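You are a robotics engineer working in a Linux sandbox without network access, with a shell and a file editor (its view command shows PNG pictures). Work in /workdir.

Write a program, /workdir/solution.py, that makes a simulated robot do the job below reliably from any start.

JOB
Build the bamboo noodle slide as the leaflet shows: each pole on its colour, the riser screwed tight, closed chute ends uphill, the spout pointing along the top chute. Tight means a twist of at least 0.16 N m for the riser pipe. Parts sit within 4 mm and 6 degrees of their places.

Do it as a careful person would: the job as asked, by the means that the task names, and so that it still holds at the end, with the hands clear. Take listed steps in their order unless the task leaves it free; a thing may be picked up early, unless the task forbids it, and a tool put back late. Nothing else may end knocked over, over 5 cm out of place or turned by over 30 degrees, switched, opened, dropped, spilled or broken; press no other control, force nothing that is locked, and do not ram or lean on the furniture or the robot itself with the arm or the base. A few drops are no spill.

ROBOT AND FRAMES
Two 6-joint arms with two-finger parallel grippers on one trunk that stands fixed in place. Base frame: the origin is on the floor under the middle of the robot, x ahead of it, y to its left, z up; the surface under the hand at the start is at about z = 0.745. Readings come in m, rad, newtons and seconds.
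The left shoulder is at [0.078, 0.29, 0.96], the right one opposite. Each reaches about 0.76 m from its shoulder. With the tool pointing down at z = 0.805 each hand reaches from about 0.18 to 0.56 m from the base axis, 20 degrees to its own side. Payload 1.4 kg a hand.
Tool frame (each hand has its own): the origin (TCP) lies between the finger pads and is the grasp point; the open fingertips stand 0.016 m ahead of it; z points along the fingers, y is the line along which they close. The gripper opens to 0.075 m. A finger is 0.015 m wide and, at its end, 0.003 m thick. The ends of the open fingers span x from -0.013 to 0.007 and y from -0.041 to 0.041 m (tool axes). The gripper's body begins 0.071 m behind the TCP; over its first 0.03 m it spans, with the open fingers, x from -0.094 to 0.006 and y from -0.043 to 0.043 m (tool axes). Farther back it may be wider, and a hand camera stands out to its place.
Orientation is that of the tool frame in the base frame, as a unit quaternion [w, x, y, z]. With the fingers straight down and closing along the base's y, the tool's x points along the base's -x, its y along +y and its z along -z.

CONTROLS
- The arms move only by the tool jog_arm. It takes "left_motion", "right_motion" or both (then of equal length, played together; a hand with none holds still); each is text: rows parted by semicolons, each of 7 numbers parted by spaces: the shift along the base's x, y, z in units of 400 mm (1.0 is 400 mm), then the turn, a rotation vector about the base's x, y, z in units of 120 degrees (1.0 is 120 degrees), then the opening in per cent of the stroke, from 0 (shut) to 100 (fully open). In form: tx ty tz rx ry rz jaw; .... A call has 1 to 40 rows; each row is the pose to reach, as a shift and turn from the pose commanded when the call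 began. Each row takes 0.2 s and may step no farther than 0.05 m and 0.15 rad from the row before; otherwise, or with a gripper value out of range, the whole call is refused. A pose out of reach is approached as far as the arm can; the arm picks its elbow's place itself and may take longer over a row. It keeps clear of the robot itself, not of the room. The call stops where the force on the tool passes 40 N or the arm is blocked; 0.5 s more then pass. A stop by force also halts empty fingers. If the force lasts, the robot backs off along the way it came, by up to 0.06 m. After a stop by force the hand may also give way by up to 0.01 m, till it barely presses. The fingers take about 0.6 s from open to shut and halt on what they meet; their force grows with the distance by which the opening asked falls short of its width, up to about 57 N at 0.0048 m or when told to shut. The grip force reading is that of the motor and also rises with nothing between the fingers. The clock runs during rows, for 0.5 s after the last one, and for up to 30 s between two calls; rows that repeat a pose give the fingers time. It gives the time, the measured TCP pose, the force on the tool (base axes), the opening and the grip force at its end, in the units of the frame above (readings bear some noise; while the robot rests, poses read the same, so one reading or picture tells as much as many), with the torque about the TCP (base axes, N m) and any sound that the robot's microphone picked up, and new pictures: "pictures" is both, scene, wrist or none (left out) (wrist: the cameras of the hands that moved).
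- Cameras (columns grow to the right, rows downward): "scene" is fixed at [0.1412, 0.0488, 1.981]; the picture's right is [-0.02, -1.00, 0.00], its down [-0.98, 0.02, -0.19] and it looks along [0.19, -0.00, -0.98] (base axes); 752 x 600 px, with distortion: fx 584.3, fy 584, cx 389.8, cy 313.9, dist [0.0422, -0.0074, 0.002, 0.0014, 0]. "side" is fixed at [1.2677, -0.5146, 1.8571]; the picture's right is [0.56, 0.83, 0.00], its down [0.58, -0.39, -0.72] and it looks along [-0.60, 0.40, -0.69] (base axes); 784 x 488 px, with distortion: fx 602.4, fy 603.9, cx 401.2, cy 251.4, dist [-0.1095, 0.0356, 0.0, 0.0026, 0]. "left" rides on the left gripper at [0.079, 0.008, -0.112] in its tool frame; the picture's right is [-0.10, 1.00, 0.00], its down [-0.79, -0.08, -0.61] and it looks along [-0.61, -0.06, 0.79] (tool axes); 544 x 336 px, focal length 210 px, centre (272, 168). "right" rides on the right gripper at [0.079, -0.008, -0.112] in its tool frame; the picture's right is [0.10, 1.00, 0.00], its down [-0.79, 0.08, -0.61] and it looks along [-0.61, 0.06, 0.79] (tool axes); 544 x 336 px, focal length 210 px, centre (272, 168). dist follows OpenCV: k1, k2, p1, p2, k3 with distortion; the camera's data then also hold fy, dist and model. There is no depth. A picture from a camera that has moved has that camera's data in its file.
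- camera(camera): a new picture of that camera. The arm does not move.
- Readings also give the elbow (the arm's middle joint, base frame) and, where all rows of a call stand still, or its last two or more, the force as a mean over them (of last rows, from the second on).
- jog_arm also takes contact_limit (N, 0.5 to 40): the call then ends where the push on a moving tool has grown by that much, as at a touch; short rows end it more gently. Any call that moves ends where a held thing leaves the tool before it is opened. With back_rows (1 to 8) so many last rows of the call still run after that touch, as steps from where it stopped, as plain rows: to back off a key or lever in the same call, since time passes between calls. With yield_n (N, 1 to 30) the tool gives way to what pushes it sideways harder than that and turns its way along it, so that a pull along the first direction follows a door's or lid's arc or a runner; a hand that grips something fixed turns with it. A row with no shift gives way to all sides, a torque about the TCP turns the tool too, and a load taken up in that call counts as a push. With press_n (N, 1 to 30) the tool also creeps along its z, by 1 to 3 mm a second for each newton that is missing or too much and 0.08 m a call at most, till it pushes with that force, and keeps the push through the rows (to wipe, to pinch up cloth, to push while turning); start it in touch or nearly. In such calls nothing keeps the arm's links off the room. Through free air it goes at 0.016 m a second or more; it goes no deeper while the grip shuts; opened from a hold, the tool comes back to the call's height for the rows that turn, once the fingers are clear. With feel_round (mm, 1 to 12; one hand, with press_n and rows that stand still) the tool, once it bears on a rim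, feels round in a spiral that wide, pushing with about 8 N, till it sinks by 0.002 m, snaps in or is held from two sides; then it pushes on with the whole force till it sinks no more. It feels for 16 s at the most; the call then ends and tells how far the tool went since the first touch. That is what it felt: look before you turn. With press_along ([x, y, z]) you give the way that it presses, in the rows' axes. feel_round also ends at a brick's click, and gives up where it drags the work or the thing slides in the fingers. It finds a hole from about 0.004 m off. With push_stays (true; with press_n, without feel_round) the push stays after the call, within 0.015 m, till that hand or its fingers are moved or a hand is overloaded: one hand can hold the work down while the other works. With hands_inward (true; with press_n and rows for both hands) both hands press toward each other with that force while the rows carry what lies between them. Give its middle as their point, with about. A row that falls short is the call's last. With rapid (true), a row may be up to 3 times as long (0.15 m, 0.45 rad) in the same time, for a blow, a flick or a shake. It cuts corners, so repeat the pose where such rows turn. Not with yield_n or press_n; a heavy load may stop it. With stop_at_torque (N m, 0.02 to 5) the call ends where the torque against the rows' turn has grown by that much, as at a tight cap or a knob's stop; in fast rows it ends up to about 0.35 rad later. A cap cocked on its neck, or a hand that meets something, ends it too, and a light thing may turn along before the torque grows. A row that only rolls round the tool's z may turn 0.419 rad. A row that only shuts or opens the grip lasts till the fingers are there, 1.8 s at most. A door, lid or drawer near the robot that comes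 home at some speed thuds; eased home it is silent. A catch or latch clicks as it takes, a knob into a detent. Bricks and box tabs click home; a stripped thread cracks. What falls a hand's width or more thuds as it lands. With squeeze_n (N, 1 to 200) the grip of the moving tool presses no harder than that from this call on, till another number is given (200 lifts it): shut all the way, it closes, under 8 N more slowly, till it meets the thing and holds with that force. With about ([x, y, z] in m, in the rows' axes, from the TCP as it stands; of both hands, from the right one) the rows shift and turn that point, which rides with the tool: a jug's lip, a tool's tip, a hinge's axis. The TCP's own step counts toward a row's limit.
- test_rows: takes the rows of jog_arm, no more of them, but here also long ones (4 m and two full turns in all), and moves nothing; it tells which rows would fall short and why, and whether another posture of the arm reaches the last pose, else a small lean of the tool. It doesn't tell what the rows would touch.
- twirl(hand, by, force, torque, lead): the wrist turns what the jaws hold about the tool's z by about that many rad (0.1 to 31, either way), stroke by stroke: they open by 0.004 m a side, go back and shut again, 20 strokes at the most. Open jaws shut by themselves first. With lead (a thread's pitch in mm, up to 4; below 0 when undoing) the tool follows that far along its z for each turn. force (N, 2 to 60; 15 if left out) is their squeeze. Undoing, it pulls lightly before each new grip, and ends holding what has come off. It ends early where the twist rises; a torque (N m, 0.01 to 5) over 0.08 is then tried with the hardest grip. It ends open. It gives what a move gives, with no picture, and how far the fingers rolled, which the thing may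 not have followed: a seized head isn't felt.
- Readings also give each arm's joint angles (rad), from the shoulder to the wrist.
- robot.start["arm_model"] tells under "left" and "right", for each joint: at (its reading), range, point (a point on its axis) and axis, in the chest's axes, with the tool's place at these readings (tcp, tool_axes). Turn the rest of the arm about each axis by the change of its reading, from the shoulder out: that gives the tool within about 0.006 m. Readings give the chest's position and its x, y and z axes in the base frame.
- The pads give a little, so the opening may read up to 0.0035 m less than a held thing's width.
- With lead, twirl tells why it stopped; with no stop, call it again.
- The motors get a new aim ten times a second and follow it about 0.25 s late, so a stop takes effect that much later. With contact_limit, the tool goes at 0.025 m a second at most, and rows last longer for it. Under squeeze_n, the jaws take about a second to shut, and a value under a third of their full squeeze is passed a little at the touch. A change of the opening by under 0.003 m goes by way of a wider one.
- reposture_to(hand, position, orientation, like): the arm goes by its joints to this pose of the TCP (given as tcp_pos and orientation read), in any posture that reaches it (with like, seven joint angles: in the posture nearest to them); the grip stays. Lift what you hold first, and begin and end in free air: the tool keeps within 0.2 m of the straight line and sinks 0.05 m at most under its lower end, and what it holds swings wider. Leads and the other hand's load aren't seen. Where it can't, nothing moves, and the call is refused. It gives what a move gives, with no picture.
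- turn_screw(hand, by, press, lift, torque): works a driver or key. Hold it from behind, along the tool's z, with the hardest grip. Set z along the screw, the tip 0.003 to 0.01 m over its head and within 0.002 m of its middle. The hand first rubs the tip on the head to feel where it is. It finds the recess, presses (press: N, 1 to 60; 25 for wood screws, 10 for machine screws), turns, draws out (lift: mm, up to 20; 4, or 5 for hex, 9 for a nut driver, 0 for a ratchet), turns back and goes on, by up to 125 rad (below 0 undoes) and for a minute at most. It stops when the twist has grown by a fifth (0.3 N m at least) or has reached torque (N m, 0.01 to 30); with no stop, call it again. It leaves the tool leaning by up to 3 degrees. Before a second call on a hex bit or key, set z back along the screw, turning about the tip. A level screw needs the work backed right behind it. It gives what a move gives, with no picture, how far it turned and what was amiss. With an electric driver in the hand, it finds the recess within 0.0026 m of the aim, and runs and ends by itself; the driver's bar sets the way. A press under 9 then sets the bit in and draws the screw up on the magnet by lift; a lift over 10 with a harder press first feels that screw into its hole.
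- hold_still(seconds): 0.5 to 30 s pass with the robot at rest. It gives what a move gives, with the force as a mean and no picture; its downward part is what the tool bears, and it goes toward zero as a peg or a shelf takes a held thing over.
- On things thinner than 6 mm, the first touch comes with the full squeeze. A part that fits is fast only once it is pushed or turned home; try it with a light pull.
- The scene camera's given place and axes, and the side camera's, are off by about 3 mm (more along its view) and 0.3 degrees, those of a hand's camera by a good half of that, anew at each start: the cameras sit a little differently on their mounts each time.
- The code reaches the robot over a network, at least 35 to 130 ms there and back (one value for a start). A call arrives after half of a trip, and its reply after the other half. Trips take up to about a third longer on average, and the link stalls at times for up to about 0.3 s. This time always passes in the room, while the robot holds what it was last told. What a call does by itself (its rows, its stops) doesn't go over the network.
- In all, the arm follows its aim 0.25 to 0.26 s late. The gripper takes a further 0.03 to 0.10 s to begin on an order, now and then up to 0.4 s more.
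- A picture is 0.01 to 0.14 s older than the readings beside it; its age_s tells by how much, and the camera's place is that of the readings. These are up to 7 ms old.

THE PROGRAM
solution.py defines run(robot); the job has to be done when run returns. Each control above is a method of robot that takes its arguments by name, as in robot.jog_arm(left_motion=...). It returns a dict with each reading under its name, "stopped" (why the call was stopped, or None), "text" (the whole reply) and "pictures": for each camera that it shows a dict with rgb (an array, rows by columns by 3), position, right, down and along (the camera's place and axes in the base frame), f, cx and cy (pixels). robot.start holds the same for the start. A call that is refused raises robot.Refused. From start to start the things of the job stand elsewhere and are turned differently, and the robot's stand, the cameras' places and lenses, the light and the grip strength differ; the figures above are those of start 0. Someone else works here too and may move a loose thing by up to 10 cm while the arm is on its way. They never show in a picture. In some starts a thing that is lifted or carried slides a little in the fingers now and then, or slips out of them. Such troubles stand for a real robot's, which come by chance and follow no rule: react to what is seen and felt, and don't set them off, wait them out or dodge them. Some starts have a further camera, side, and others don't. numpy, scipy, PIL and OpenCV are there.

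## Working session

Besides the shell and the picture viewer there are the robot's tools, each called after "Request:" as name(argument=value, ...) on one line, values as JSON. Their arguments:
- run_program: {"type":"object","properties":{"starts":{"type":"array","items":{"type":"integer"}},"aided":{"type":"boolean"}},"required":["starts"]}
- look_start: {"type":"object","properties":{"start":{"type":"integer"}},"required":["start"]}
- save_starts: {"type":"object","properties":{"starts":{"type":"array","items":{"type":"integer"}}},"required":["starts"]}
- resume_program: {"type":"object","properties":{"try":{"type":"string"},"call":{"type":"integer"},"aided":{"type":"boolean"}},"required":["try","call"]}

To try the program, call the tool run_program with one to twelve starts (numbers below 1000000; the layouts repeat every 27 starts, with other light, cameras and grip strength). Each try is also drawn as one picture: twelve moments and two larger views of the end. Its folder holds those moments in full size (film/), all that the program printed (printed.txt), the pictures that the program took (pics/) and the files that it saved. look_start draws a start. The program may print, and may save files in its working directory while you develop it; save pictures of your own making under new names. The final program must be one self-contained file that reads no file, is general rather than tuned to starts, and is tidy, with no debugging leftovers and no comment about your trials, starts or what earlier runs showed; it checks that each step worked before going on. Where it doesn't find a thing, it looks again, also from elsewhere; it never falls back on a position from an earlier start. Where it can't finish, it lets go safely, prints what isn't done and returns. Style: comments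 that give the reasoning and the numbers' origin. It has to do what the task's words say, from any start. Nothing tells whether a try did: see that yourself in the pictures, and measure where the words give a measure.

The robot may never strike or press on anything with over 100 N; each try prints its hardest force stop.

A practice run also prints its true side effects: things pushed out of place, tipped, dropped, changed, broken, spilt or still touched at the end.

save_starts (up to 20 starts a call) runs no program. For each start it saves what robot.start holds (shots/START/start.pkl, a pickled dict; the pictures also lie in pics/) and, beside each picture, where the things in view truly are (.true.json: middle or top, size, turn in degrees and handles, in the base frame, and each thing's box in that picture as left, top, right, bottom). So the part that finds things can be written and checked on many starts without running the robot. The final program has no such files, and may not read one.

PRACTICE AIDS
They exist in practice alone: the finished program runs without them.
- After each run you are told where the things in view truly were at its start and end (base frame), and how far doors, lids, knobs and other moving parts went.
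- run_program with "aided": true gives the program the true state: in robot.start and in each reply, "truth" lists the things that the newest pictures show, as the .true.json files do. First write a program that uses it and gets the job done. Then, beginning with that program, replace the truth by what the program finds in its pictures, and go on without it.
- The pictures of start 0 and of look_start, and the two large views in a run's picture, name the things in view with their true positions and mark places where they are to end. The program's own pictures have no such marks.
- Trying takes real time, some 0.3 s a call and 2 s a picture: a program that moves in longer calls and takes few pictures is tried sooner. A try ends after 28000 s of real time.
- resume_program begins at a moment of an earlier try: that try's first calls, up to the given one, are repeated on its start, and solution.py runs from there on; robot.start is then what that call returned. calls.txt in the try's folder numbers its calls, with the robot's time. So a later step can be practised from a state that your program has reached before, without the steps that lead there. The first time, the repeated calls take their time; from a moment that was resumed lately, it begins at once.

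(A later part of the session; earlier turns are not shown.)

```bash
cd /workdir && cat build.py x/full.py && cat m/80_screw.py m/55_sites.py m/50_world.py
```

```text
"""python3 build.py [tail.py [try call]]"""
import sys,glob,pickle,base64
src='\n\n'.join(open(f).read().rstrip('\n')+'\n' for f in sorted(glob.glob('/workdir/m/[1-9]*.py')))
if len(sys.argv)>1:
    src+='\n'+open('/workdir/rec.py').read()
    res=None
    if len(sys.argv)>2:
        f=open(sorted(glob.glob('/workdir/runs/'+sys.argv[2]+'*'))[0]+'/trace.pkl','rb')
        while True:
            e=pickle.load(f)
            if e[0]=='look' and str(e[1])==sys.argv[3]: e=('mark',e[1],'look',e[4]);break
            if e[0]=='mark' and (str(e[1])==sys.argv[3] or e[2]==sys.argv[3]): break
        res=(e[1],base64.b64encode(e[3]).decode());print('resume at call',e[1],e[2])
    src+='\nRESUME=%r\n'%(res,)+open('/workdir/x/common.py').read()+open(sys.argv[1]).read()
open('/workdir/solution.py','w').write(src)
compile(src,'s','exec')
def run(robot):
    rig=None
    try:
        rig=begin(robot);rig.build();rig.finish();w=rig.world
        for step in rig.steps:
            for site,parts in step:
                for p in parts:
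                    if p.site is site: m=site.miss(p);say('FINAL',p.name,(m[:3,3]*1e3).round(1),(rotvec(m)/DEG).round(1))
    except Exception: note(traceback.format_exc());print(traceback.format_exc()[-600:])
    finally: done()
# ---------------------------------------------------------------------------------------- screwing

def widest_sweep(world, axis):
    """The arm and the grip with which the riser can be turned farthest in one go, and the headings
    between which."""
    kind, yaws, body = world.riser.kind, degrees(-170, 170, 5), hand_balls(0.0)[FINGER_COUNT:]
    grips = [g for g in kind.grips if gaps(kind.solids, apply(g.T, body[:, :3]), body[:, 3]).min() > 0.012]
    best = 0, None, None, None
    for arm in world.arms:
        q, ok = arm.solve(axis @ turn(2, yaws)[:, None] @ np.array([g.T for g in grips]), 0.25)
        ok[ok] = Room(world, arm, [world.riser], alone=True).gap(q[ok], grips[0].opening) > 0.015
        for grip, column in zip(grips, ok.T):
            run = max(np.split(np.arange(len(yaws)), np.flatnonzero(np.diff(column)) + 1), key=lambda k: column[k].sum())
            if column[run].sum() > best[0]:
                best = len(run), arm, grip, yaws[run[[-1, 0]]]
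    if best[0] < 10:
        raise Trouble("no hand can turn the riser")
    return best[1:]


class Wrench:
    """Screws the riser onto its stud, stroke by stroke, gripping it from the side.

    The pads slip on the cane at about 0.01 N m for each newton of squeeze, so the squeeze limits the
    twist like a torque wrench. The full 57 N would drag the loose board round."""

    LIGHT, FIRM, FIRMEST = 10, 30, 45
    TIGHT = 0.2                                # the task's 0.16 N m and the error of the mean reading

    def __init__(self, hands, site):
        self.hands, self.world, self.site, self.riser = hands, hands.world, site, hands.world.riser
        self.arm, self.grip, self.sweep = widest_sweep(self.world, shift(z=self.height()) @ site.pose())
        self.other = self.world.other(self.arm)
        say('sweep', self.arm.name, self.grip.T[2, 3], np.arccos(-self.grip.T[2, 2]) / DEG, self.sweep / DEG)

    def height(self):
        return self.site.miss(self.riser)[2, 3]

    def tool(self, yaw, drop=0.0):
        return shift(z=self.height() - drop) @ self.site.pose() @ turn(2, yaw) @ self.grip.T

    def swing(self, to, drop=0.0):
        """Takes the hand round the riser to this heading."""
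        arm, shares = self.arm, np.linspace(0, 1, 25)[1:]
        now = heading(inv(self.site.pose()) @ arm.links(arm.aimed)[6] @ inv(self.grip.T))
        q = arm.solve(self.tool(now + shares * (to - now), shares * drop))[0]
        self.hands.jog(arm, paced(arm, np.vstack([arm.aimed, q]), 0.05))

    def stroke(self, stops, squeeze, drop=0.0):
        """Turns clockwise from the first of these headings through the others and gives the torque at
        each. Without squeeze the jaws stay open, and the torque is the joints' own friction."""
        hands, arm, board, torques = self.hands, self.arm, self.world.board, []
        self.swing(stops[0])
        hands.settle(arm, self.tool(stops[0]), 0.0015)
        if squeeze:
            hands.jaws(arm, 0.0, squeeze_n=squeeze)
            if abs(arm.width - self.grip.width) > 0.004:
                raise Trouble("the riser does not lie well in the fingers")
        for yaw in stops[1:]:
            self.swing(yaw, drop)
            torques.append(arm.moment[2])
        hands.jaws(arm, self.grip.opening)
        self.riser.loosen(spread(0.0002, 0.0002, 0.001, 0.003, 0.003, 0))
        board.loosen(board.wobble())
        views = hands.look(arm.name, self.other.name)
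        if not (hands.confirm(board, views, board.lying(0.006, 0.03)) and hands.confirm(self.riser, views, 25 * self.riser.wobble())):
            raise Trouble("the riser is not where it should be")
        say('stroke', squeeze, arm.force, np.round(torques, 2), self.site.miss(self.riser)[:3, 3] * 1e3, board.T[:2, 3], heading(board.T), tally(self.riser, views))
        return np.array(torques)

    def tighten(self):
        squeeze, friction, turn_per_stroke = self.FIRM, None, np.ptp(self.sweep)
        # Tightening goes in eight short steps, each of which gives a reading.
        stops = self.sweep.mean() + np.linspace(0.5, -0.5, 9) * min(turn_per_stroke, 80 * DEG)
        # The thread is some 8 mm long, with a pitch of 2 mm: seven turns leave plenty to spare.
        for turned in np.arange(0, 14 * PI, turn_per_stroke):
            self.stroke(self.sweep, self.LIGHT, 0.003)
            if self.height() > (0.0018 if turned < 9 * PI else 0.003):
                continue
            if friction is None:
                friction = self.stroke(stops, 0)
            torque = (self.stroke(stops, squeeze) - friction)[2:].mean()
            say('torque', torque)
            if torque > self.TIGHT:
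                # Seated on its flange it stands exactly on the stud's axis.
                self.riser.put(self.site.support, self.site.pose(), spread(0.0002, 0.0002, 0.0004, 0.002, 0.002, 0))
                self.site.tight = True
                return
            if torque > self.TIGHT / 2:
                squeeze = min(squeeze + 5, self.FIRMEST)
        raise Trouble("the riser does not come tight")

    def screw(self):
        hands, arm, middle = self.hands, self.arm, self.sweep.mean()
        hands.park(self.other)
        arm.opening = self.grip.opening
        hands.travel(arm, arm.solve(self.tool(middle) @ shift(z=-BACK_OFF))[0])
        for back in (BACK_OFF / 2, 0):
            hands.look(arm.name)
            hands.step(arm, self.tool(middle) @ shift(z=-back))
        try:
            swept = [s for q in arm.solve(self.tool(np.linspace(*self.sweep, 9)))[0] for s in arm_solids(arm, q, arm.opening)]
            hands.watch(self.other, self.riser, self.site, swept)
            hands.look(arm.name, self.other.name)
            self.tighten()
        finally:
            hands.jaws(arm, self.grip.opening)
            self.swing(middle)
            hands.glide(arm, arm.pose() @ shift(z=-BACK_OFF))
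# ------------------------------------------------------------------------------------------- sites

class Site:
    """Where a part belongs: a pose on a support, and how far it slides down into it."""

    def __init__(self, support, local, depth, threaded=False):
        self.support, self.local, self.depth, self.threaded = support, local, depth, threaded
        self.tries, self.tight = 0, False

    def pose(self):
        return self.local if self.support is None else self.support.pose() @ self.local

    def miss(self, part):
        """The part's pose in the site's frame, turned to the nearest of the ways that look alike."""
        m = inv(self.pose()) @ part.pose()
        yaw = heading(m)
        return m @ turn(2, (wrap(yaw, part.kind.period) if part.kind.period else 0.0) - yaw)

    def doubt(self, part):
        """How the state moves the part against the site, as a twist about the part's foot."""
        J = part.jacobian() - (0 if self.support is None else self.support.jacobian())
        return adjoint(inv(part.pose())) @ J


# The leaflet's chutes in its order: the upper and the lower fork that each lies in, and how far its
# closed end stands out uphill of the upper one in the leaflet's plan.
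RUNS = {"medium": ("red", "post", 0.049), "short": ("blue", "white", 0.035), "long": ("yellow", "black", 0.05)}


def chute_place(size):
    upper, lower, overhang = RUNS[size]
    a, b = (np.r_[PEGS.get(k, POST), POLE_LONG.get(k, POST_HIGH) + SADDLE_HIGH] for k in (upper, lower))
    slope = math.asin(unit(a - b)[2])
    # It rests on the downhill edge of each saddle, 11 mm from the saddle's middle.
    frame = shift(*a + 0.011 * math.tan(slope) * UP) @ turn(2, math.atan2(*(b - a)[1::-1])) @ turn(1, slope)
    return frame @ shift(CHUTE_LONG[size] / 2 - (overhang + CHUTE_DEEP * math.sin(slope)) / math.cos(slope))


@contextmanager
def as_built(steps):
    """Lets the parts of these steps seem to be in their sites for a while."""
    pairs = [(site, parts[k % len(parts)]) for step in steps for k, (site, parts) in enumerate(step)]
    now = [(part.parent, part.T) for _, part in pairs]
    for site, part in pairs:
        part.parent, part.T = site.support, site.local
    yield
    for (_, part), (parent, T) in zip(pairs, now):
        part.parent, part.T = parent, T


def leaflet_steps(world):
    """The leaflet's steps in order. Each lists its sites, and for each site the parts that fit it."""
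    board = world.board
    riser = [(Site(board, shift(*STUD, FLANGE_HIGH), STUD_HIGH - FLANGE_HIGH, True), [world.riser])]
    # The tall poles stand farthest away and come first, so that no hand has to reach over a near one.
    order = sorted(PEGS, key=POLE_LONG.get, reverse=True)
    ways = {c: turn(2, heading(chute_place(size))) for size, run in RUNS.items() for c in run[:2]}
    poles = [(Site(board, shift(*PEGS[c]), PEG_HIGH), [world.poles[c]]) for c in order]
    forks = [(Site(world.poles[c], shift(z=POLE_LONG[c]) @ ways[c], PIN_HIGH), world.forks) for c in order]
    tub = [(Site(board, shift(*TUB_SEAT), 0.008), [world.tub])]
    strainer = [(Site(world.tub, shift(z=TUB_HIGH - STRAINER_HIGH + RIM_THICK), STRAINER_HIGH - RIM_THICK), [world.strainer])]
    chutes = [[(Site(board, chute_place(size), 0.01), [world.chutes[size]])] for size in RUNS]
    spout = [(Site(world.riser, shift(z=RISER_LONG) @ turn(2, heading(chute_place("long"))), NIPPLE_HIGH), [world.spout])]
    return [riser, poles, forks, tub, strainer, *chutes, spout]
# ------------------------------------------------------------------------------------------- world

BENCH_SHAPE = Shape(box((0.15, -0.7, 0.7), (0.85, 1.0, TABLE_Z), "bench"))
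SHELF = (-0.2, -0.44, 0.796), (0.166, 0.44, 0.858)      # the arms stand on it; it overhangs the bench
SHELF_SHAPE = Shape(box(*SHELF, "robot"))


class World:
    """The robot and the things around it, as far as they are known."""

    def __init__(self, start):
        self.belief = belief = Belief()
        self.arms = [Arm(belief, "left"), Arm(belief, "right")]
        self.read(start)
        self.surveying = True
        self.cameras = {}
        for name, picture in start["pictures"].items():
            camera = self.cameras[name] = Body(belief, name)
            camera.grey, camera.greys, camera.looks = None, [], 0
            arm = {a.name: a for a in self.arms}.get(name)
            if arm:
                mount = inv(arm.as_read(arm.q)) @ given_pose(picture)
                camera.put(arm, arm.pose() @ mount, spread([0.002] * 3, [0.003] * 3))
                arm.camera = camera
            else:
                camera.put(None, given_pose(picture), spread(0.003, 0.003, 0.005, [0.004] * 3))
        self.board, self.rack, self.leaflet, self.riser, self.tub, self.strainer, self.spout = (
            Body(belief, name, kind()) for name, kind in (
                ("board", board_kind), ("rack", rack_kind), ("leaflet", leaflet_kind), ("riser", riser_kind),
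                ("tub", tub_kind), ("strainer", strainer_kind), ("spout", spout_kind)))
        self.poles = {c: Body(belief, c + " pole", pole_kind(c)) for c in PEGS}
        self.chutes = {s: Body(belief, s + " chute", chute_kind(s)) for s in CHUTE_LONG}
        self.forks = [Body(belief, "fork", fork_kind()) for _ in PEGS]
        self.things = [self.board, self.rack, self.leaflet, self.riser, self.tub, self.strainer, self.spout,
                       *self.poles.values(), *self.chutes.values(), *self.forks]
        for name, pipe in {**self.poles, "riser": self.riser}.items():
            pipe.parent, pipe.T = self.rack, shift(*RACK_SLOTS[name], RACK_THICK)
            pipe.loosen(spread(0.0007, 0.0007, 0.0003, 0.008, 0.008, 0))

    def read(self, reply):
        for arm in self.arms:
            arm.read(reply)

    def other(self, arm):
        return self.arms[arm is self.arms[0]]

    def known(self, but=()):
        return [b for b in self.things if b.root().T is not None and b not in but]

    def robot_shapes(self, camera):
        fingers = [f for arm in self.arms for f in arm.fingers()]
        return fingers + [s for arm in self.arms for s in arm.hull(arm is not camera.parent)]

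    def rays(self, view, first):
        return Rays(view, first + view.robot + [(BENCH_SHAPE, np.eye(4)), (SHELF_SHAPE, np.eye(4))])

    def scenery(self, but=()):
        return [(b.kind.shape, b.pose()) for b in self.known(but)]

    def balance(self, view):
        """Learns the camera's colour for the bench: the commonest near-grey where it should be."""
        bare = self.rays(view, self.scenery()).image(6)[1] == BENCH
        L = np.log(cv2.blur(view.rgb, (3, 3))[::6, ::6][bare] + 4)
        chroma, middle = -np.diff(L), np.zeros(2)
        for width in (0.22, 0.12, 0.07):
            near = (norm(chroma - middle) < width) & (L[:, 1] > 3.6) & (L[:, 1] < 5.2)
            if near.sum() < 30:
                break
            middle = np.median(chroma[near], 0)
        else:
            level = np.percentile(L[near, 1], 60)
            view.camera.greys.append((near.sum(), level + middle[0], level, level - middle[1]))
        greys = np.array(view.camera.greys or [(1, 4.4, 4.4, 4.4)])
        view.camera.grey = np.average(greys[:, 1:], 0, greys[:, 0]).astype(np.float32)

    def view(self, name, picture):
        view = View(picture, self.cameras[name])
        view.robot, view.camera.lens = self.robot_shapes(view.camera), view
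        if len(view.camera.greys) < 8:
            self.balance(view)
        return view

    def observe(self, view):
        """Corrects the whole belief by a picture of the present moment."""
        camera, belief, bodies = view.camera, self.belief, self.known()
        taken = np.zeros(len(belief.P))
        camera.looks += 1
        reach, doubted = 30, set()
        for last in (False, False, False, True):
            view.T, view.robot = camera.pose(), self.robot_shapes(camera)
            shapes = self.scenery()
            rays = self.rays(view, shapes)
            nodes = list(enumerate(bodies))
            if camera.parent and camera.looks <= 4:
                # Its own fingers show how a hand's camera sits on its mount.
                first = len(bodies) + 2 * self.arms.index(camera.parent)
                nodes += [(first, camera.parent), (first + 1, camera.parent)]
            pairs = [(node, Trace(rays, i, *(shapes + view.robot)[i])) for i, node in nodes if node not in doubted]
            pairs = [(node, trace) for node, trace in pairs if trace.count >= 8]
            if not pairs:
                return view
            back, moves = adjoint(inv(view.T)), camera.jacobian()
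            step, loss, ys = align([t for _, t in pairs], [back @ (node.jacobian() - moves) for node, _ in pairs],
                                   belief.P, taken, reach)
            belief.correct(step - taken)
            taken = step
            widest = max(trace.reach for _, trace in pairs)
            reach = max(2, widest / 3)
            for (node, trace), y in zip(pairs, ys):
                hits, count = trace.confirmed(y)
                view.seen[node] = hits, count
            failed = {node for node, _ in pairs if node in bodies and view.seen[node][0] < 0.3 * view.seen[node][1]}
            if widest < 4:
                if not failed:
                    break
                doubted |= failed
        belief.P -= loss
        belief.P = (belief.P + belief.P.T) / 2
        view.T = camera.pose()
        return view

    def foresee(self, arm, q, bodies, A):
        """The variance of A times the state that would be left after a look from this posture."""
        camera, known, P = arm.camera, self.known(), self.belief.P
        now, arm.q = arm.q, q
        view = copy.copy(camera.lens)
        view.T, view.robot = camera.pose(), self.robot_shapes(camera)
        rays, moves = self.rays(view, self.scenery()), camera.jacobian()
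        arm.q = now
        for body in bodies:
            trace = Trace(rays, known.index(body), body.kind.shape, body.pose())
            if trace.count >= 8:
                JP = np.pad(adjoint(inv(view.T)) @ (body.jacobian() - moves), ((0, 1), (0, 0)))
                S, JP = JP @ P @ JP.T + trace.floor, JP @ P
                H = (trace.J.T * trace.weight * trace.telling / 2) @ trace.J
                P = P - JP.T @ np.linalg.solve(np.eye(7) + H @ S, H) @ JP
        return np.trace(A @ P @ A.T)
```

```bash
cd /workdir && cat m/60_plan.py
```

```text
# ---------------------------------------------------------------------------------------- planning

FURNITURE = [block(*SHELF), drum(0.045, 0.8, 2.0, -0.01),
             drum(0.06, 0.8, 1.0, 0.06, 0.3), drum(0.06, 0.8, 1.0, 0.06, -0.3),
             # Other people's work stands beyond these lines.
             block((0.15, 0.78, 0.6), (2, 2, 1.05)), block((0.15, -2, 0.6), (2, -0.7, 1.05))]
FAR = 0.04                                    # larger gaps are not told apart
JOINT_REACH = np.array([0.5, 0.5, 0.45, 0.3, 0.22, 0.14])     # rough lever of each joint


def gaps(solids, points, radii):
    """Gap between each ball and the nearest solid; points is (..., balls, 3)."""
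    P, r = points.reshape(-1, 3), np.broadcast_to(radii, points.shape[:-1]).ravel()
    gap = np.full(len(P), FAR)
    if not len(P):
        return gap.reshape(points.shape[:-1])
    lo, hi = (P - r[:, None] - FAR).T.copy(), (P + r[:, None] + FAR).T.copy()
    least, most = lo.min(1), hi.max(1)
    for T, half, corner, pad in solids:
        extent = np.abs(T[:3, :3]) @ half + pad
        a, b = T[:3, 3] - extent, T[:3, 3] + extent
        if (a > most).any() or (b < least).any():
            continue
        k = np.flatnonzero((lo[2] < b[2]) & (lo[1] < b[1]) & (hi[1] > a[1]) & (lo[0] < b[0]) & (hi[0] > a[0]))
        d = np.abs((P[k] - T[:3, 3]) @ T[:3, :3]) - half + [corner, corner, 0]
        flat = np.hypot(*np.maximum(d[:, :2], 0).T) + np.minimum(d[:, :2].max(1), 0) - corner
        full = np.hypot(np.maximum(flat, 0), np.maximum(d[:, 2], 0)) + np.minimum(np.maximum(flat, d[:, 2]), 0)
        gap[k] = np.minimum(gap[k], full - pad - r[k])
    return gap.reshape(points.shape[:-1])


def placed(solids, T):
    return [s._replace(T=T @ s.T) for s in solids]


def capsule(a, b, r):
    return Solid(along(a, b), np.array([0, 0, math.dist(a, b) / 2]), 0.0, r)


def arm_solids(arm, q, opening):
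    frames = arm.links(q)
    solids = [s for link, a, b, r in RODS + [UPPER_ARM] for s in placed([capsule(a, b, r)], frames[link])]
    hand = [block((-0.094, -0.048, -0.098), (0.007, 0.048, -0.066))]
    for (z0, back, thick), (z1, _, _) in zip(FINGER, FINGER[1:]):
        hand += [block((back, y, z0), (0.007, y + thick, z1)) for y in (opening / 2, -opening / 2 - thick)]
    return solids + placed(hand, frames[6])


ARM_BALLS = [(link, beads(a, b, r)) for link, a, b, r in RODS if link < 6]
FINGER_COUNT = 2 * len(FINGER_BALLS)


class Room:
    """What one arm has to keep off."""

    def __init__(self, world, arm, but=(), extra=(), alone=False):
        self.arm, other = arm, world.other(arm)
        bodies = [b for b in world.known(but) if b.parent is not arm and not (alone and b.parent is other)]
        self.solids = FURNITURE + [s for b in bodies for s in placed(b.kind.solids, b.pose())] + list(extra)
        if not alone:
            self.solids += arm_solids(other, other.q, other.width)
        self.opaque = list(self.solids)
        # As long as things are missing, the room that they may take up is shunned.
        if world.leaflet.T is None or world.rack.T is None:
            self.solids.append(block((0.55 if world.rack.T is not None else 0.39, -1, 0.6), (2, 1, 1.03)))
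        if world.surveying:
            self.solids.append(block((0.15, -1, 0.6), (2, 1, 0.8 if world.board.T is not None else 0.87)))

    def gap(self, q, opening, load=None):
        """Least gap at each posture. The load is given as balls in the tool frame.

        The fingertips are placed more exactly than the rest, which therefore counts as fatter."""
        frames = self.arm.links(q)
        balls = hand_balls(0.0)
        balls[FINGER_COUNT:, 3] += 0.003
        part = np.zeros(len(balls))
        part[:FINGER_COUNT] = np.sign(balls[:FINGER_COUNT, 1]) / 2
        if load is not None:
            balls, part = np.vstack([balls, load]), np.r_[part, np.zeros(len(load))]
        tool = frames[..., 6, :, :]
        points = apply(tool, balls[:, :3]) + tool[..., None, :3, 1] * (np.asarray(opening)[..., None] * part)[..., None]
        upper = apply(inv(frames[..., 1, :, :]), points)
        upper[..., 2] -= upper[..., 2].clip(0, 0.264)
        own = (norm(upper) - balls[:, 3] - UPPER_ARM[3]).min(-1)
        points = np.concatenate([points] + [apply(frames[..., k, :, :], b[:, :3]) for k, b in ARM_BALLS], -2)
        radii = np.concatenate([balls[:, 3]] + [b[:, 3] + 0.005 for _, b in ARM_BALLS])
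        # Heights are known best of all, so for the fingertips a gap to the bench counts threefold.
        over = points[..., 2] - radii - TABLE_Z
        over[..., :FINGER_COUNT] *= 3
        return np.minimum(np.minimum(gaps(self.solids, points, radii), over).min(-1), own)


def load_balls(arm):
    if arm.load is None:
        return None
    balls = arm.load.kind.balls
    return np.c_[apply(arm.load.T, balls[:, :3]), balls[:, 3]]


def span(a, b):
    return norm((b - a) * JOINT_REACH)


def route(room, start, goal, opening, load=None):
    """Postures between which the arm can move straight by its joints, or None.

    Where the straight way is barred, a tree of free moves is grown from each end until they meet."""
    arm, ends, rng = room.arm, np.array([start, goal]), np.random.default_rng(0)
    at_ends = room.gap(ends, opening, load)

    def free_part(a, b):
        """The postures from a toward b, as far as they are free, and whether that is all the way."""
        q = np.linspace(a, b, int(span(a, b) / 0.012) + 2)[1:]
        # 18 mm are kept for the arm's lag, and less only next to an end that has less.
        wanted = np.minimum(0.018, (at_ends - 0.002 + 0.08 * span(q[:, None], ends)).min(1))
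        # Over the shoulder's own axis the first joint would be left to chance.
        wrist = apply(inv(arm.shoulder @ turn(2, q[:, 0])) @ arm.chain(q)[:, 4], np.zeros(3))
        n = np.cumprod((room.gap(q, opening, load) > wanted) & (wrist[:, 0] > 0.06)).sum()
        return q[:n], n == len(q)

    def grow(tree, target):
        stem = tree[span(np.array([branch[-1] for branch in tree]), target).argmin()]
        q, reached = free_part(stem[-1], target)
        tree += [stem + [node] for node in q[::-5][::-1]]
        return reached and tree[-1]

    def somewhere(size):
        q = start + rng.uniform(-0.5, 1.5, 6 if rng.random() < 0.5 else 1).clip(0, 1) * (goal - start)
        lifted, ok = arm.solve(shift(*size * (unit(rng.normal(size=3)) + 0.6 * UP)) @ arm.links(q)[6])
        q = lifted if ok and rng.random() < 0.5 else q + rng.normal(size=6) * size * [2, 2, 2, 3, 2, 2]
        return q.clip(np.maximum(LOWEST, [-9, -9, 0.5, -9, -9, -9]) + 0.1, HIGHEST - 0.1)

    if free_part(start, goal)[1]:
        return ends
    trees = [[start]], [[goal]]
    for k in range(1200):
        grow(trees[k % 2], somewhere(rng.uniform(0.02, min(0.1 + k / 400, 0.35))))
        met = grow(trees[1 - k % 2], trees[k % 2][-1][-1])
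        if met:
            break
    else:
        return None
    way = trees[0][-1] + trees[1][-1][-2::-1]
    for _ in range(40):
        i, j = np.sort(rng.integers(len(way) - 1, size=2))
        a, b = (way[n] + rng.random() * (way[n + 1] - way[n]) for n in (i, j))
        if i < j and free_part(a, b)[1]:
            way[i + 1:j + 1] = a, b
    short, i = [start], 0
    while i < len(way) - 1:
        i = next(j for j in range(len(way) - 1, i, -1) if j == i + 1 or free_part(way[i], way[j])[1])
        short.append(way[i])
    return np.array(short)


def strain(arm, q):
    """Cost of a posture near a joint's stop or with the elbow nearly straight."""
    return np.maximum(0.3 - arm.slack(q), 0) * 3 + np.maximum(0.9 - q[..., 2], 0) * 2


def crowding(gap):
    return np.where(gap > 0.002, 0.004 / np.maximum(gap, 0.002) - 0.1, np.inf)


RISE, BACK_OFF = 0.04, 0.055

# A grip put to use at a site: the tool's pose is the site's, times copy, times the grip's own.
# The open hand comes from the offset way_in; slide is the part's way out from under the shelf.
# "before" is the same grip at the site that the part comes from.
Hold = namedtuple("Hold", "cost arm grip copy way_in slide before", defaults=[None] * 4)


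def way_from_under(solids, kind, T):
    """The level move that gets a part out from under the shelf and keeps best off other things."""
    points = apply(T, kind.shape.points)
    under = points[(np.abs(points[:, 1]) < SHELF[1][1] + 0.01) & (points[:, 2] < SHELF[0][2] + 0.003)]
    need = SHELF[1][0] + 0.016 - under[:, 0].min(initial=1)
    if need < 0.01:
        return np.zeros(3)
    ways = need * np.c_[np.ones(9), np.linspace(-1.2, 1.2, 9), np.zeros(9)]
    balls = apply(T, kind.balls[:, :3]) + ways[:, None, None] * np.array([0.5, 1])[:, None, None]
    free = gaps(solids, balls, kind.balls[:, 3]).min((1, 2))
    return ways[np.argmax(np.minimum(free, 0.012) - 0.1 * norm(ways))]


def holds(world, part, site, offers, taking=False, held=False):
    """Those of the offered holds that work at the site, with its cost added, the cheapest first.

    Taking and putting down are the same path, run both ways: the open hand comes in or leaves
    along its own z or upright, and the closed hand lifts or lowers the part upright."""
    kind, T, found = part.kind, site.pose(), []
    copy_, skew = grid(np.arange(len(kind.copies)), kind.skews if taking and T[2, 2] > 0.9 else [0.0])
    copies, own = kind.copies[copy_] @ turn(2, skew), placed(kind.solids, T)
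    top = apply(T, kind.shape.points)[:, 2].max()
    body = hand_balls(0.0)[FINGER_COUNT:]
    # A grip that is yet to be made needs some room for the way that it turns out.
    spare = not held
    for arm in world.arms:
        mine = [hold for hold in offers if hold.arm is arm]
        if not mine:
            continue
        tools = T @ copies[:, None] @ np.array([hold.grip.T for hold in mine])
        q, ok = arm.solve(tools, 0.02 + 0.05 * spare)
        if spare:
            ok[ok] = gaps(own, apply(tools[ok], body[:, :3]), body[:, 3]).min(-1) > 0.008
        if not ok.any():
            continue
        (c, g), q = np.nonzero(ok), q[ok]
        # The strainer is gripped just over the tub's rim, so the tub must not count against it.
        room = Room(world, arm, [part] + [world.tub] * (site.support is world.tub), alone=True)
        opening = np.minimum(np.array([hold.grip.opening for hold in mine])[g] + 0.06 * np.abs(skew[c]), STROKE)
        allowance = 0.002 * (not spare)
        gap = room.gap(q, opening) + allowance
        c, g, q, opening, gap = (a[gap > 0.002] for a in (c, g, q, opening, gap))
        if not len(c):
            continue
        tool = tools[c, g]

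        def sweep(steps):
            postures, fine = arm.solve(shift(*np.moveaxis(np.array(steps), -1, 0)) @ tool, 0.015 + 0.035 * spare)
            return np.where(fine.all(0), room.gap(postures, opening).min(0) + allowance, -1), postures[-1]

        ways = np.array([-BACK_OFF * tool[:, :3, 2], np.tile(BACK_OFF * UP, (len(tool), 1))])
        free = np.array([sweep([way * share for share in (0.3, 0.65, 1)])[0] for way in ways])
        # Upright, the fingers only get clear of the part if they hold it near its top.
        free[1, (tool[:, 2, 3] < top - 0.035) | (np.abs(tool[:, 2, 1]) > 0.1) | (skew[c] != 0)] = -1
        way_in = ways[(free[1] > free[0] + 0.002) * 1, np.arange(len(tool))]
        slide = way_from_under(room.solids[1:], kind, T) if taking else np.zeros(3)
        lifted, high = sweep([[slide + share * RISE * UP] for share in (0.0 if slide.any() else 0.5, 1)])
        cost = (np.array([hold.cost for hold in mine])[g] + crowding(np.min([gap, free.max(0), lifted], 0))
                + np.maximum(strain(arm, q), strain(arm, high)) + 2.5 * np.abs(skew[c]))
        order = np.argsort(cost)[:np.isfinite(cost).sum()]
        for k in order[np.unique(g[order], return_index=True)[1]]:
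            grip = mine[g[k]].grip._replace(opening=opening[k])
            found.append(Hold(cost[k], arm, grip, copies[c[k]], way_in[k], slide, mine[g[k]]))
    return sorted(found, key=lambda hold: hold.cost)


def level_under(world, xy, but=()):
    """Height of the surface that a thing at these places would rest on."""
    z = np.full(len(xy), TABLE_Z)
    for body in (world.board, world.rack):
        if body.T is not None and body not in but:
            plate = body.kind.solids[0]
            local = apply(inv(body.pose() @ plate.T), np.c_[xy, z])
            z[(np.abs(local[:, :2]) < plate.half[:2]).all(1)] = (body.pose() @ plate.T)[2, 3] + plate.half[2]
    return z


def stations(world, part, rests, rng, shunned=()):
    """Free places on the bench or the board at which a part can be set down to be gripped anew."""
    kind, (x, y) = part.kind, world.board.T[:2, 3]
    plates = (world.board, world.rack)
    solids = [s for b in world.known([part]) for s in placed(b.kind.solids[b in plates:], b.pose())] + list(shunned)
    # The bench is sure to reach this far around the board.
    lo, hi = np.array([max(x - 0.125, SHELF[1][0] + 0.01), y - 0.46]), np.array([x + 0.3, y + 0.5])
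    for _ in range(8000):
        T = shift(*rng.uniform(lo, hi)) @ turn(2, rng.uniform(-PI, PI)) @ rests[rng.integers(len(rests))]
        balls, r = apply(T, kind.balls[:, :3]), kind.balls[:, 3:]
        rim = np.vstack([balls[:, :2] + (r + 0.006) * way for way in ((1, 0), (-1, 0), (0, 1), (0, -1))])
        level = level_under(world, rim)
        if np.ptp(level) == 0 and (rim > lo).all() and (rim < hi).all():
            column = balls + UP * (level[0] + np.array([0, 0.03, 0.06]))[:, None, None]
            if gaps(solids, column, r[:, 0]).min() > 0.015:
                yield Site(None, shift(z=level[0]) @ T, 0.0)


# One transfer of a part: the hold is the one at the site, and its "before" the one to take it with.
Move = namedtuple("Move", "cost part site hold")
REGRIP = 1.2                                   # what setting a part down and taking it again costs


def all_offers(world, part, rng, whim=0.0):
    return [Hold(grip.cost + whim * rng.random(), arm, grip) for arm in world.arms for grip in part.kind.grips]


def next_move(world, part, goal, rng, whim=0.0, direct=True, regrip=True):
    """The first transfer on the cheapest way to the goal, or None. Whim varies a second try."""
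    offers, held = all_offers(world, part, rng, whim), part.parent in world.arms
    if held:
        taken = [Hold(0.0, part.parent, part.parent.grip._replace(T=inv(part.T)))]
    else:
        taken = holds(world, part, Site(None, part.pose(), 0.0), offers, taking=True)

    def moves_to(site, then=0.0):
        return [Move(hold.cost + then, part, site, hold) for hold in holds(world, part, site, taken, held=held)[:1]]

    moves = moves_to(goal) if direct else []
    if not regrip or not taken or (moves and moves[0].cost < taken[0].cost + REGRIP + held):
        return moves[0] if moves else None
    onward = holds(world, part, goal, offers)
    steady = [rest for rest in part.kind.rests if part.kind.shape.middle[2] < 0.1 or rest[2, 2] < 0.5]
    # Each round allows for one more change of grip.
    for rests in (steady[:1], steady, steady):
        further = {}
        for k, site in enumerate(islice(stations(world, part, rests, rng), 300)):
            for up in holds(world, part, site, onward)[:1]:
                moves += moves_to(site, REGRIP + up.cost)
                for hold in [] if moves else holds(world, part, site, offers):
                    cost = min(hold.cost + REGRIP + up.cost, further.get(id(hold.before), Hold(np.inf, None, None)).cost)
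                    further[id(hold.before)] = hold.before._replace(cost=cost)
            if moves and min(move.cost for move in moves) < taken[0].cost + REGRIP + 0.8 + k / 40:
                break
        if moves:
            break
        onward = onward + list(further.values())
    if held and not moves:
        moves = [move for site in islice(stations(world, part, steady, rng), 300) for move in moves_to(site)]
    return min(moves, key=lambda move: move.cost, default=None)
```

```bash
cd /workdir && python3 build.py x/full.py && cat x/common.py rec.py
```

```text
import traceback
def begin(robot,cls=Builder):
    if RESUME:
        spy=spy_on(robot,RESUME[0]);names=[d['name'] for d in pickle.loads(zlib.decompress(base64.b64decode(RESUME[1])))[1][2:6] if 'grey' in d]
        st=dict(robot.start);st['pictures']={c:robot.camera(camera=c)['pictures'][c] for c in names}
        spy.start=st;rig=cls(spy);restore(rig.world,base64.b64decode(RESUME[1]))
        for c in st['pictures']: rig.world.view(c,st['pictures'][c])
        return rig
    rig=cls(spy_on(robot));rig.survey();mark(rig.world,'surveyed');return rig
# ---- development recorder
import pickle,time,os,base64,zlib
np.set_printoptions(precision=4,suppress=True,linewidth=170,legacy='1.25')
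import re
def snap(w):
    nodes=w.belief.nodes;ix=lambda n:None if n is None else nodes.index(n);out=[]
    for n in nodes:
        d={k:v for k,v in n.__dict__.items() if k not in('belief','kind','parent','load','camera','index','found','lens','site')}
        if d.get('grip') is not None: d['grip']=tuple(d['grip'])
        for k in('parent','load'):
            if hasattr(n,k): d['@'+k]=ix(getattr(n,k))
        if getattr(n,'site',None): d['#site']=(ix(n.site.support),n.site.local)
        out.append(d)
    return zlib.compress(pickle.dumps((w.belief.P.astype(np.float64),out,{k:v for k,v in w.__dict__.items() if isinstance(v,(bool,int,float,str))})),1)
def restore(w,s):
    P,out,misc=pickle.loads(zlib.decompress(s));w.belief.P=P;nodes=w.belief.nodes;w.__dict__.update(misc)
    for n,d in zip(nodes,out):
        for k,v in d.items():
            if k[0]=='@': setattr(n,k[1:],None if v is None else nodes[v])
            elif k=='grip' and v is not None: n.grip=Grip(*v)
            elif k=='#site': n.site=min((s for st in getattr(w,'steps',None) or leaflet_steps(w) for s,_ in st if s.support is nodes[v[0]]),key=lambda s:np.abs(s.local-v[1]).sum())
            else: setattr(n,k,v)
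def overlay(w,view,sc=2,text=''):
    im=cv2.resize((255*(view.rgb[:,:,::-1]/255)**.7).astype(np.uint8),None,fx=sc,fy=sc,interpolation=cv2.INTER_CUBIC)
    sh=w.scenery();rays=w.rays(view,sh)
    for i,(s,T) in enumerate(sh):
        t=Trace(rays,i,s,T)
        if t.count:
            t.scan(2);ok=(np.minimum(2.5*t.score,1)*np.exp(-(t.offset/1.3)**2)).max(1)>.4
            for u,o,tl in zip(t.uv,ok,t.telling): cv2.circle(im,tuple(int(v) for v in((u+.5)*sc-.5)*16),12,(255,255,0) if o else (255,0,255) if tl else (160,160,160),-1,cv2.LINE_AA,4)
    cv2.putText(im,text,(4,14),0,.5,(0,255,255),1)
    return im
class Spy:
    """counts calls and logs them"""
    def __init__(s,robot,n=0):
        s._r=robot;s.n=n;s.start=robot.start;s.Refused=robot.Refused;s.t0=time.time();s.tr=0;s.f=open('trace.pkl','wb');s.rig=None;s.clock=0;s.pics=0
    def put(s,*a): pickle.dump(a,s.f);s.f.flush()
    def __getattr__(s,k):
        def f(**kw):
            t=time.time();r=getattr(s._r,k)(**kw);s.tr+=time.time()-t;s.n+=1;s.clock=r.get('clock',s.clock);s.pics+=len(r.get('pictures') or ())
            s.put('call',s.n,k,kw,{a:b for a,b in r.items() if a not in('pictures','scene','side','left','right')})
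            if k!='camera':
                t=[l for l in r['text'].split('\n') if not l.startswith(('clock','left_','right_','left joints','right joints','chest','truth'))]
                if t or r['stopped']: note('   [%d]'%s.n,k,{a:b for a,b in kw.items() if 'motion' not in a},'|'.join(t)[:300],'STOP:' if r['stopped'] else '',r['stopped'] or '')
            return r
        return f
def spy_on(robot,n=0):
    global SPY
    SPY=Spy(robot,n);old=World.observe
    def observe(w,view):
        before=snap(w);v=old(w,view);SPY.put('look',SPY.n,view.camera.name,before,snap(w),{b.name+str(b.index.start):c for b,c in v.seen.items()});return v
    World.observe=observe
    return SPY
LOG=[]
def note(*a):
    if not LOG: LOG.append(open('log.txt','w'))
    print(re.sub(r'(\d\.\d{4})\d+',r'\1',' '.join(map(str,a))),file=LOG[0],flush=True)
def say(*a): note('[%d %.0fs]'%(SPY.n,SPY.clock),*a)
def mark(w,tag): SPY.put('mark',SPY.n,tag,snap(w));say('MARK',tag)
def done(): say('real %.0f s, robot calls %.0f s, %d pics'%(time.time()-SPY.t0,SPY.tr,SPY.pics))
```

Request:
run_program(starts=[1,5,13,9])

```text
start 1: the program ran to its end; ended at 1791 s after 1113 calls; force stops 0; side effects: none; picture: runs/018_start1/film.png
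truly, at the start (base frame, m): slide board middle [0.283, 0.088, 0.803], turned -91.0 degrees; medium chute middle [0.317, 0.458, 0.757], turned -180.0 degrees; short chute middle [0.25, 0.366, 0.757], turned 175.0 degrees; long chute middle [0.387, 0.551, 0.757], turned -170.0 degrees; red banded pole middle [0.432, -0.234, 0.808], turned -96.0 degrees; chute fork middle [0.473, 0.028, 0.765], turned 144.0 degrees; blue banded pole middle [0.439, -0.174, 0.836], turned -96.0 degrees; chute fork middle [0.343, -0.353, 0.765], turned -15.0 degrees; white banded pole middle [0.426, -0.293, 0.831], turned -96.0 degrees; chute fork middle [0.599, -0.255, 0.765], turned 3.0 degrees; yellow banded pole middle [0.499, -0.181, 0.87], turned -96.0 degrees; chute fork middle [0.342, -0.273, 0.765], turned -108.0 degrees; black banded pole middle [0.485, -0.3, 0.859], turned -96.0 degrees; chute fork middle [0.449, -0.376, 0.765], turned -103.0 degrees; bamboo spout middle [0.208, -0.339, 0.762], turned 11.0 degrees; wooden tub middle [0.204, -0.216, 0.769], turned -91.0 degrees
truly, at the end (base frame, m): slide board middle [0.302, 0.091, 0.803], turned -91.0 degrees; medium chute middle [0.384, 0.106, 0.983], turned -91.0 degrees; short chute middle [0.317, -0.065, 0.919], turned 179.0 degrees; long chute middle [0.217, 0.05, 0.858], turned 89.0 degrees; red banded pole middle [0.214, -0.046, 0.808], turned -121.0 degrees; chute fork middle [0.384, 0.188, 0.981], turned -91.0 degrees; blue banded pole middle [0.376, -0.065, 0.836], turned -91.0 degrees; chute fork middle [0.381, 0.019, 0.961], turned -93.0 degrees; white banded pole middle [0.286, -0.063, 0.831], turned -93.0 degrees; chute fork middle [0.214, -0.046, 0.858], turned -91.0 degrees; yellow banded pole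 middle [0.384, 0.188, 0.87], turned -31.0 degrees; chute fork middle [0.375, -0.065, 0.915], turned -1.0 degrees; black banded pole middle [0.381, 0.02, 0.859], turned -91.0 degrees; chute fork middle [0.286, -0.063, 0.904], turned -1.0 degrees; bamboo spout middle [0.385, 0.247, 1.048], turned -91.0 degrees; wooden tub middle [0.244, 0.201, 0.789], turned -120.0 degrees
the riser does not go in
the slide is built

start 5: the program ran to its end; ended at 1515 s after 952 calls; force stops 0; side effects: none; picture: runs/018_start5/film.png
truly, at the start (base frame, m): slide board middle [0.288, 0.04, 0.803], turned -89.0 degrees; medium chute middle [0.312, 0.427, 0.757], turned -180.0 degrees; short chute middle [0.31, 0.328, 0.757], turned -169.0 degrees; long chute middle [0.309, 0.531, 0.757], turned -167.0 degrees; red banded pole middle [0.425, -0.28, 0.808], turned -90.0 degrees; chute fork middle [0.351, -0.253, 0.765], turned -10.0 degrees; blue banded pole middle [0.425, -0.22, 0.836], turned -90.0 degrees; chute fork middle [0.484, 0.042, 0.765], turned 145.0 degrees; white banded pole middle [0.425, -0.34, 0.831], turned -90.0 degrees; chute fork middle [0.566, -0.418, 0.765], turned 41.0 degrees; yellow banded pole middle [0.485, -0.22, 0.87], turned -90.0 degrees; chute fork middle [0.32, -0.397, 0.765], turned -3.0 degrees; black banded pole middle [0.485, -0.34, 0.859], turned -90.0 degrees; chute fork middle [0.396, -0.415, 0.765], turned 5.0 degrees; bamboo spout middle [0.208, -0.431, 0.762], turned 18.0 degrees; wooden tub middle [0.207, -0.283, 0.769], turned -91.0 degrees
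truly, at the end (base frame, m): slide board middle [0.313, 0.041, 0.803], turned -88.0 degrees; medium chute middle [0.23, -0.018, 0.86], turned 92.0 degrees; short chute middle [0.336, -0.114, 0.919], turned -178.0 degrees; long chute middle [0.394, 0.044, 0.981], turned -88.0 degrees; red banded pole middle [0.232, -0.099, 0.808], turned 31.0 degrees; chute fork middle [0.305, -0.114, 0.904], turned 3.0 degrees; blue banded pole middle [0.394, -0.111, 0.836], turned -88.0 degrees; chute fork middle [0.391, 0.142, 0.981], turned -88.0 degrees; white banded pole middle [0.305, -0.114, 0.831], turned -89.0 degrees; chute fork middle [0.232, -0.099, 0.858], turned 92.0 degrees; yellow banded pole middle [0.391, 0.142, 0.87], turned -43.0 degrees; chute fork middle [0.396, -0.027, 0.961], turned 92.0 degrees; black banded pole middle [0.396, -0.027, 0.859], turned -88.0 degrees; chute fork middle [0.394, -0.111, 0.915], turned 2.0 degrees; bamboo spout middle [0.39, 0.201, 1.048], turned -86.0 degrees; wooden tub middle [0.25, 0.148, 0.789], turned -177.0 degrees
the slide is built

start 13: the program ran to its end; ended at 1690 s after 975 calls; force stops 0; side effects: none; picture: runs/018_start13/film.png
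truly, at the start (base frame, m): slide board middle [0.296, 0.109, 0.803], turned -92.0 degrees; medium chute middle [0.31, 0.455, 0.757], turned -180.0 degrees; short chute middle [0.245, 0.371, 0.757], turned -178.0 degrees; long chute middle [0.332, 0.558, 0.757], turned 171.0 degrees; red banded pole middle [0.424, -0.251, 0.808], turned -91.0 degrees; chute fork middle [0.592, -0.34, 0.765], turned -1.0 degrees; blue banded pole middle [0.425, -0.191, 0.836], turned -91.0 degrees; chute fork middle [0.515, 0.109, 0.765], turned 45.0 degrees; white banded pole middle [0.424, -0.311, 0.831], turned -91.0 degrees; chute fork middle [0.709, -0.109, 0.765], turned 41.0 degrees; yellow banded pole middle [0.485, -0.191, 0.87], turned -91.0 degrees; chute fork middle [0.471, -0.38, 0.765], turned 95.0 degrees; black banded pole middle [0.484, -0.311, 0.859], turned -91.0 degrees; chute fork middle [0.349, -0.197, 0.765], turned 86.0 degrees; bamboo spout middle [0.346, -0.28, 0.762], turned -68.0 degrees; wooden tub middle [0.214, -0.223, 0.769], turned -87.0 degrees
truly, at the end (base frame, m): slide board middle [0.308, 0.111, 0.803], turned -92.0 degrees; medium chute middle [0.222, 0.058, 0.86], turned 88.0 degrees; short chute middle [0.32, -0.046, 0.919], turned 178.0 degrees; long chute middle [0.39, 0.109, 0.981], turned -92.0 degrees; red banded pole middle [0.218, -0.024, 0.808], turned -17.0 degrees; chute fork middle [0.29, -0.043, 0.904], turned 177.0 degrees; blue banded pole middle [0.378, -0.047, 0.836], turned -3.0 degrees; chute fork middle [0.392, 0.206, 0.981], turned 88.0 degrees; white banded pole middle [0.29, -0.044, 0.831], turned -91.0 degrees; chute fork middle [0.218, -0.024, 0.858], turned 88.0 degrees; yellow banded pole middle [0.392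, 0.206, 0.87], turned -17.0 degrees; chute fork middle [0.387, 0.038, 0.961], turned 88.0 degrees; black banded pole middle [0.386, 0.037, 0.859], turned -92.0 degrees; chute fork middle [0.378, -0.047, 0.915], turned 178.0 degrees; bamboo spout middle [0.395, 0.265, 1.048], turned -91.0 degrees; wooden tub middle [0.254, 0.22, 0.789], turned -57.0 degrees
the left arm finds no free way
the slide is built

start 9: the program ran to its end; ended at 1480 s after 902 calls; force stops 0; side effects: none; picture: runs/018_start9/film.png
truly, at the start (base frame, m): slide board middle [0.287, 0.087, 0.803], turned -93.0 degrees; medium chute middle [0.31, 0.455, 0.757], turned -180.0 degrees; short chute middle [0.314, 0.371, 0.757], turned 172.0 degrees; long chute middle [0.401, 0.54, 0.757], turned 178.0 degrees; red banded pole middle [0.425, -0.23, 0.808], turned -90.0 degrees; chute fork middle [0.468, -0.028, 0.765], turned 11.0 degrees; blue banded pole middle [0.425, -0.17, 0.836], turned -90.0 degrees; chute fork middle [0.331, -0.211, 0.765], turned -167.0 degrees; white banded pole middle [0.425, -0.29, 0.831], turned -90.0 degrees; chute fork middle [0.589, -0.354, 0.765], turned -5.0 degrees; yellow banded pole middle [0.485, -0.17, 0.87], turned -90.0 degrees; chute fork middle [0.327, -0.322, 0.765], turned -60.0 degrees; black banded pole middle [0.485, -0.29, 0.859], turned -90.0 degrees; chute fork middle [0.625, -0.247, 0.765], turned 121.0 degrees; bamboo spout middle [0.221, -0.336, 0.762], turned 75.0 degrees; wooden tub middle [0.208, -0.21, 0.769], turned -90.0 degrees
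truly, at the end (base frame, m): slide board middle [0.306, 0.092, 0.803], turned -91.0 degrees; medium chute middle [0.219, 0.039, 0.86], turned 89.0 degrees; short chute middle [0.321, -0.065, 0.919], turned 179.0 degrees; long chute middle [0.387, 0.091, 0.981], turned -91.0 degrees; red banded pole middle [0.217, -0.044, 0.808], turned -76.0 degrees; chute fork middle [0.389, 0.188, 0.981], turned 88.0 degrees; blue banded pole middle [0.379, -0.065, 0.836], turned -106.0 degrees; chute fork middle [0.384, 0.02, 0.961], turned 89.0 degrees; white banded pole middle [0.289, -0.063, 0.831], turned -92.0 degrees; chute fork middle [0.217, -0.043, 0.858], turned 89.0 degrees; yellow banded pole middle [0.388, 0.189, 0.87], turned -32.0 degrees; chute fork middle [0.379, -0.064, 0.915], turned -2.0 degrees; black banded pole middle [0.384, 0.02, 0.859], turned -91.0 degrees; chute fork middle [0.29, -0.063, 0.904], turned 178.0 degrees; bamboo spout middle [0.298, 0.009, 0.782], turned 90.0 degrees; noodle basket middle [0.249, 0.204, 0.803], turned -121.0 degrees
no hand can bring the spout to its place
no hand can bring the spout to its place
no hand can bring the spout to its place
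no hand can bring the spout to its place
no hand can bring the spout to its place
no hand can bring the spout to its place
no hand can bring the spout to its place
no hand can bring the spout to its place
no hand can bring the spout to its place
no hand can bring the spout to its place
not in place: spout
```

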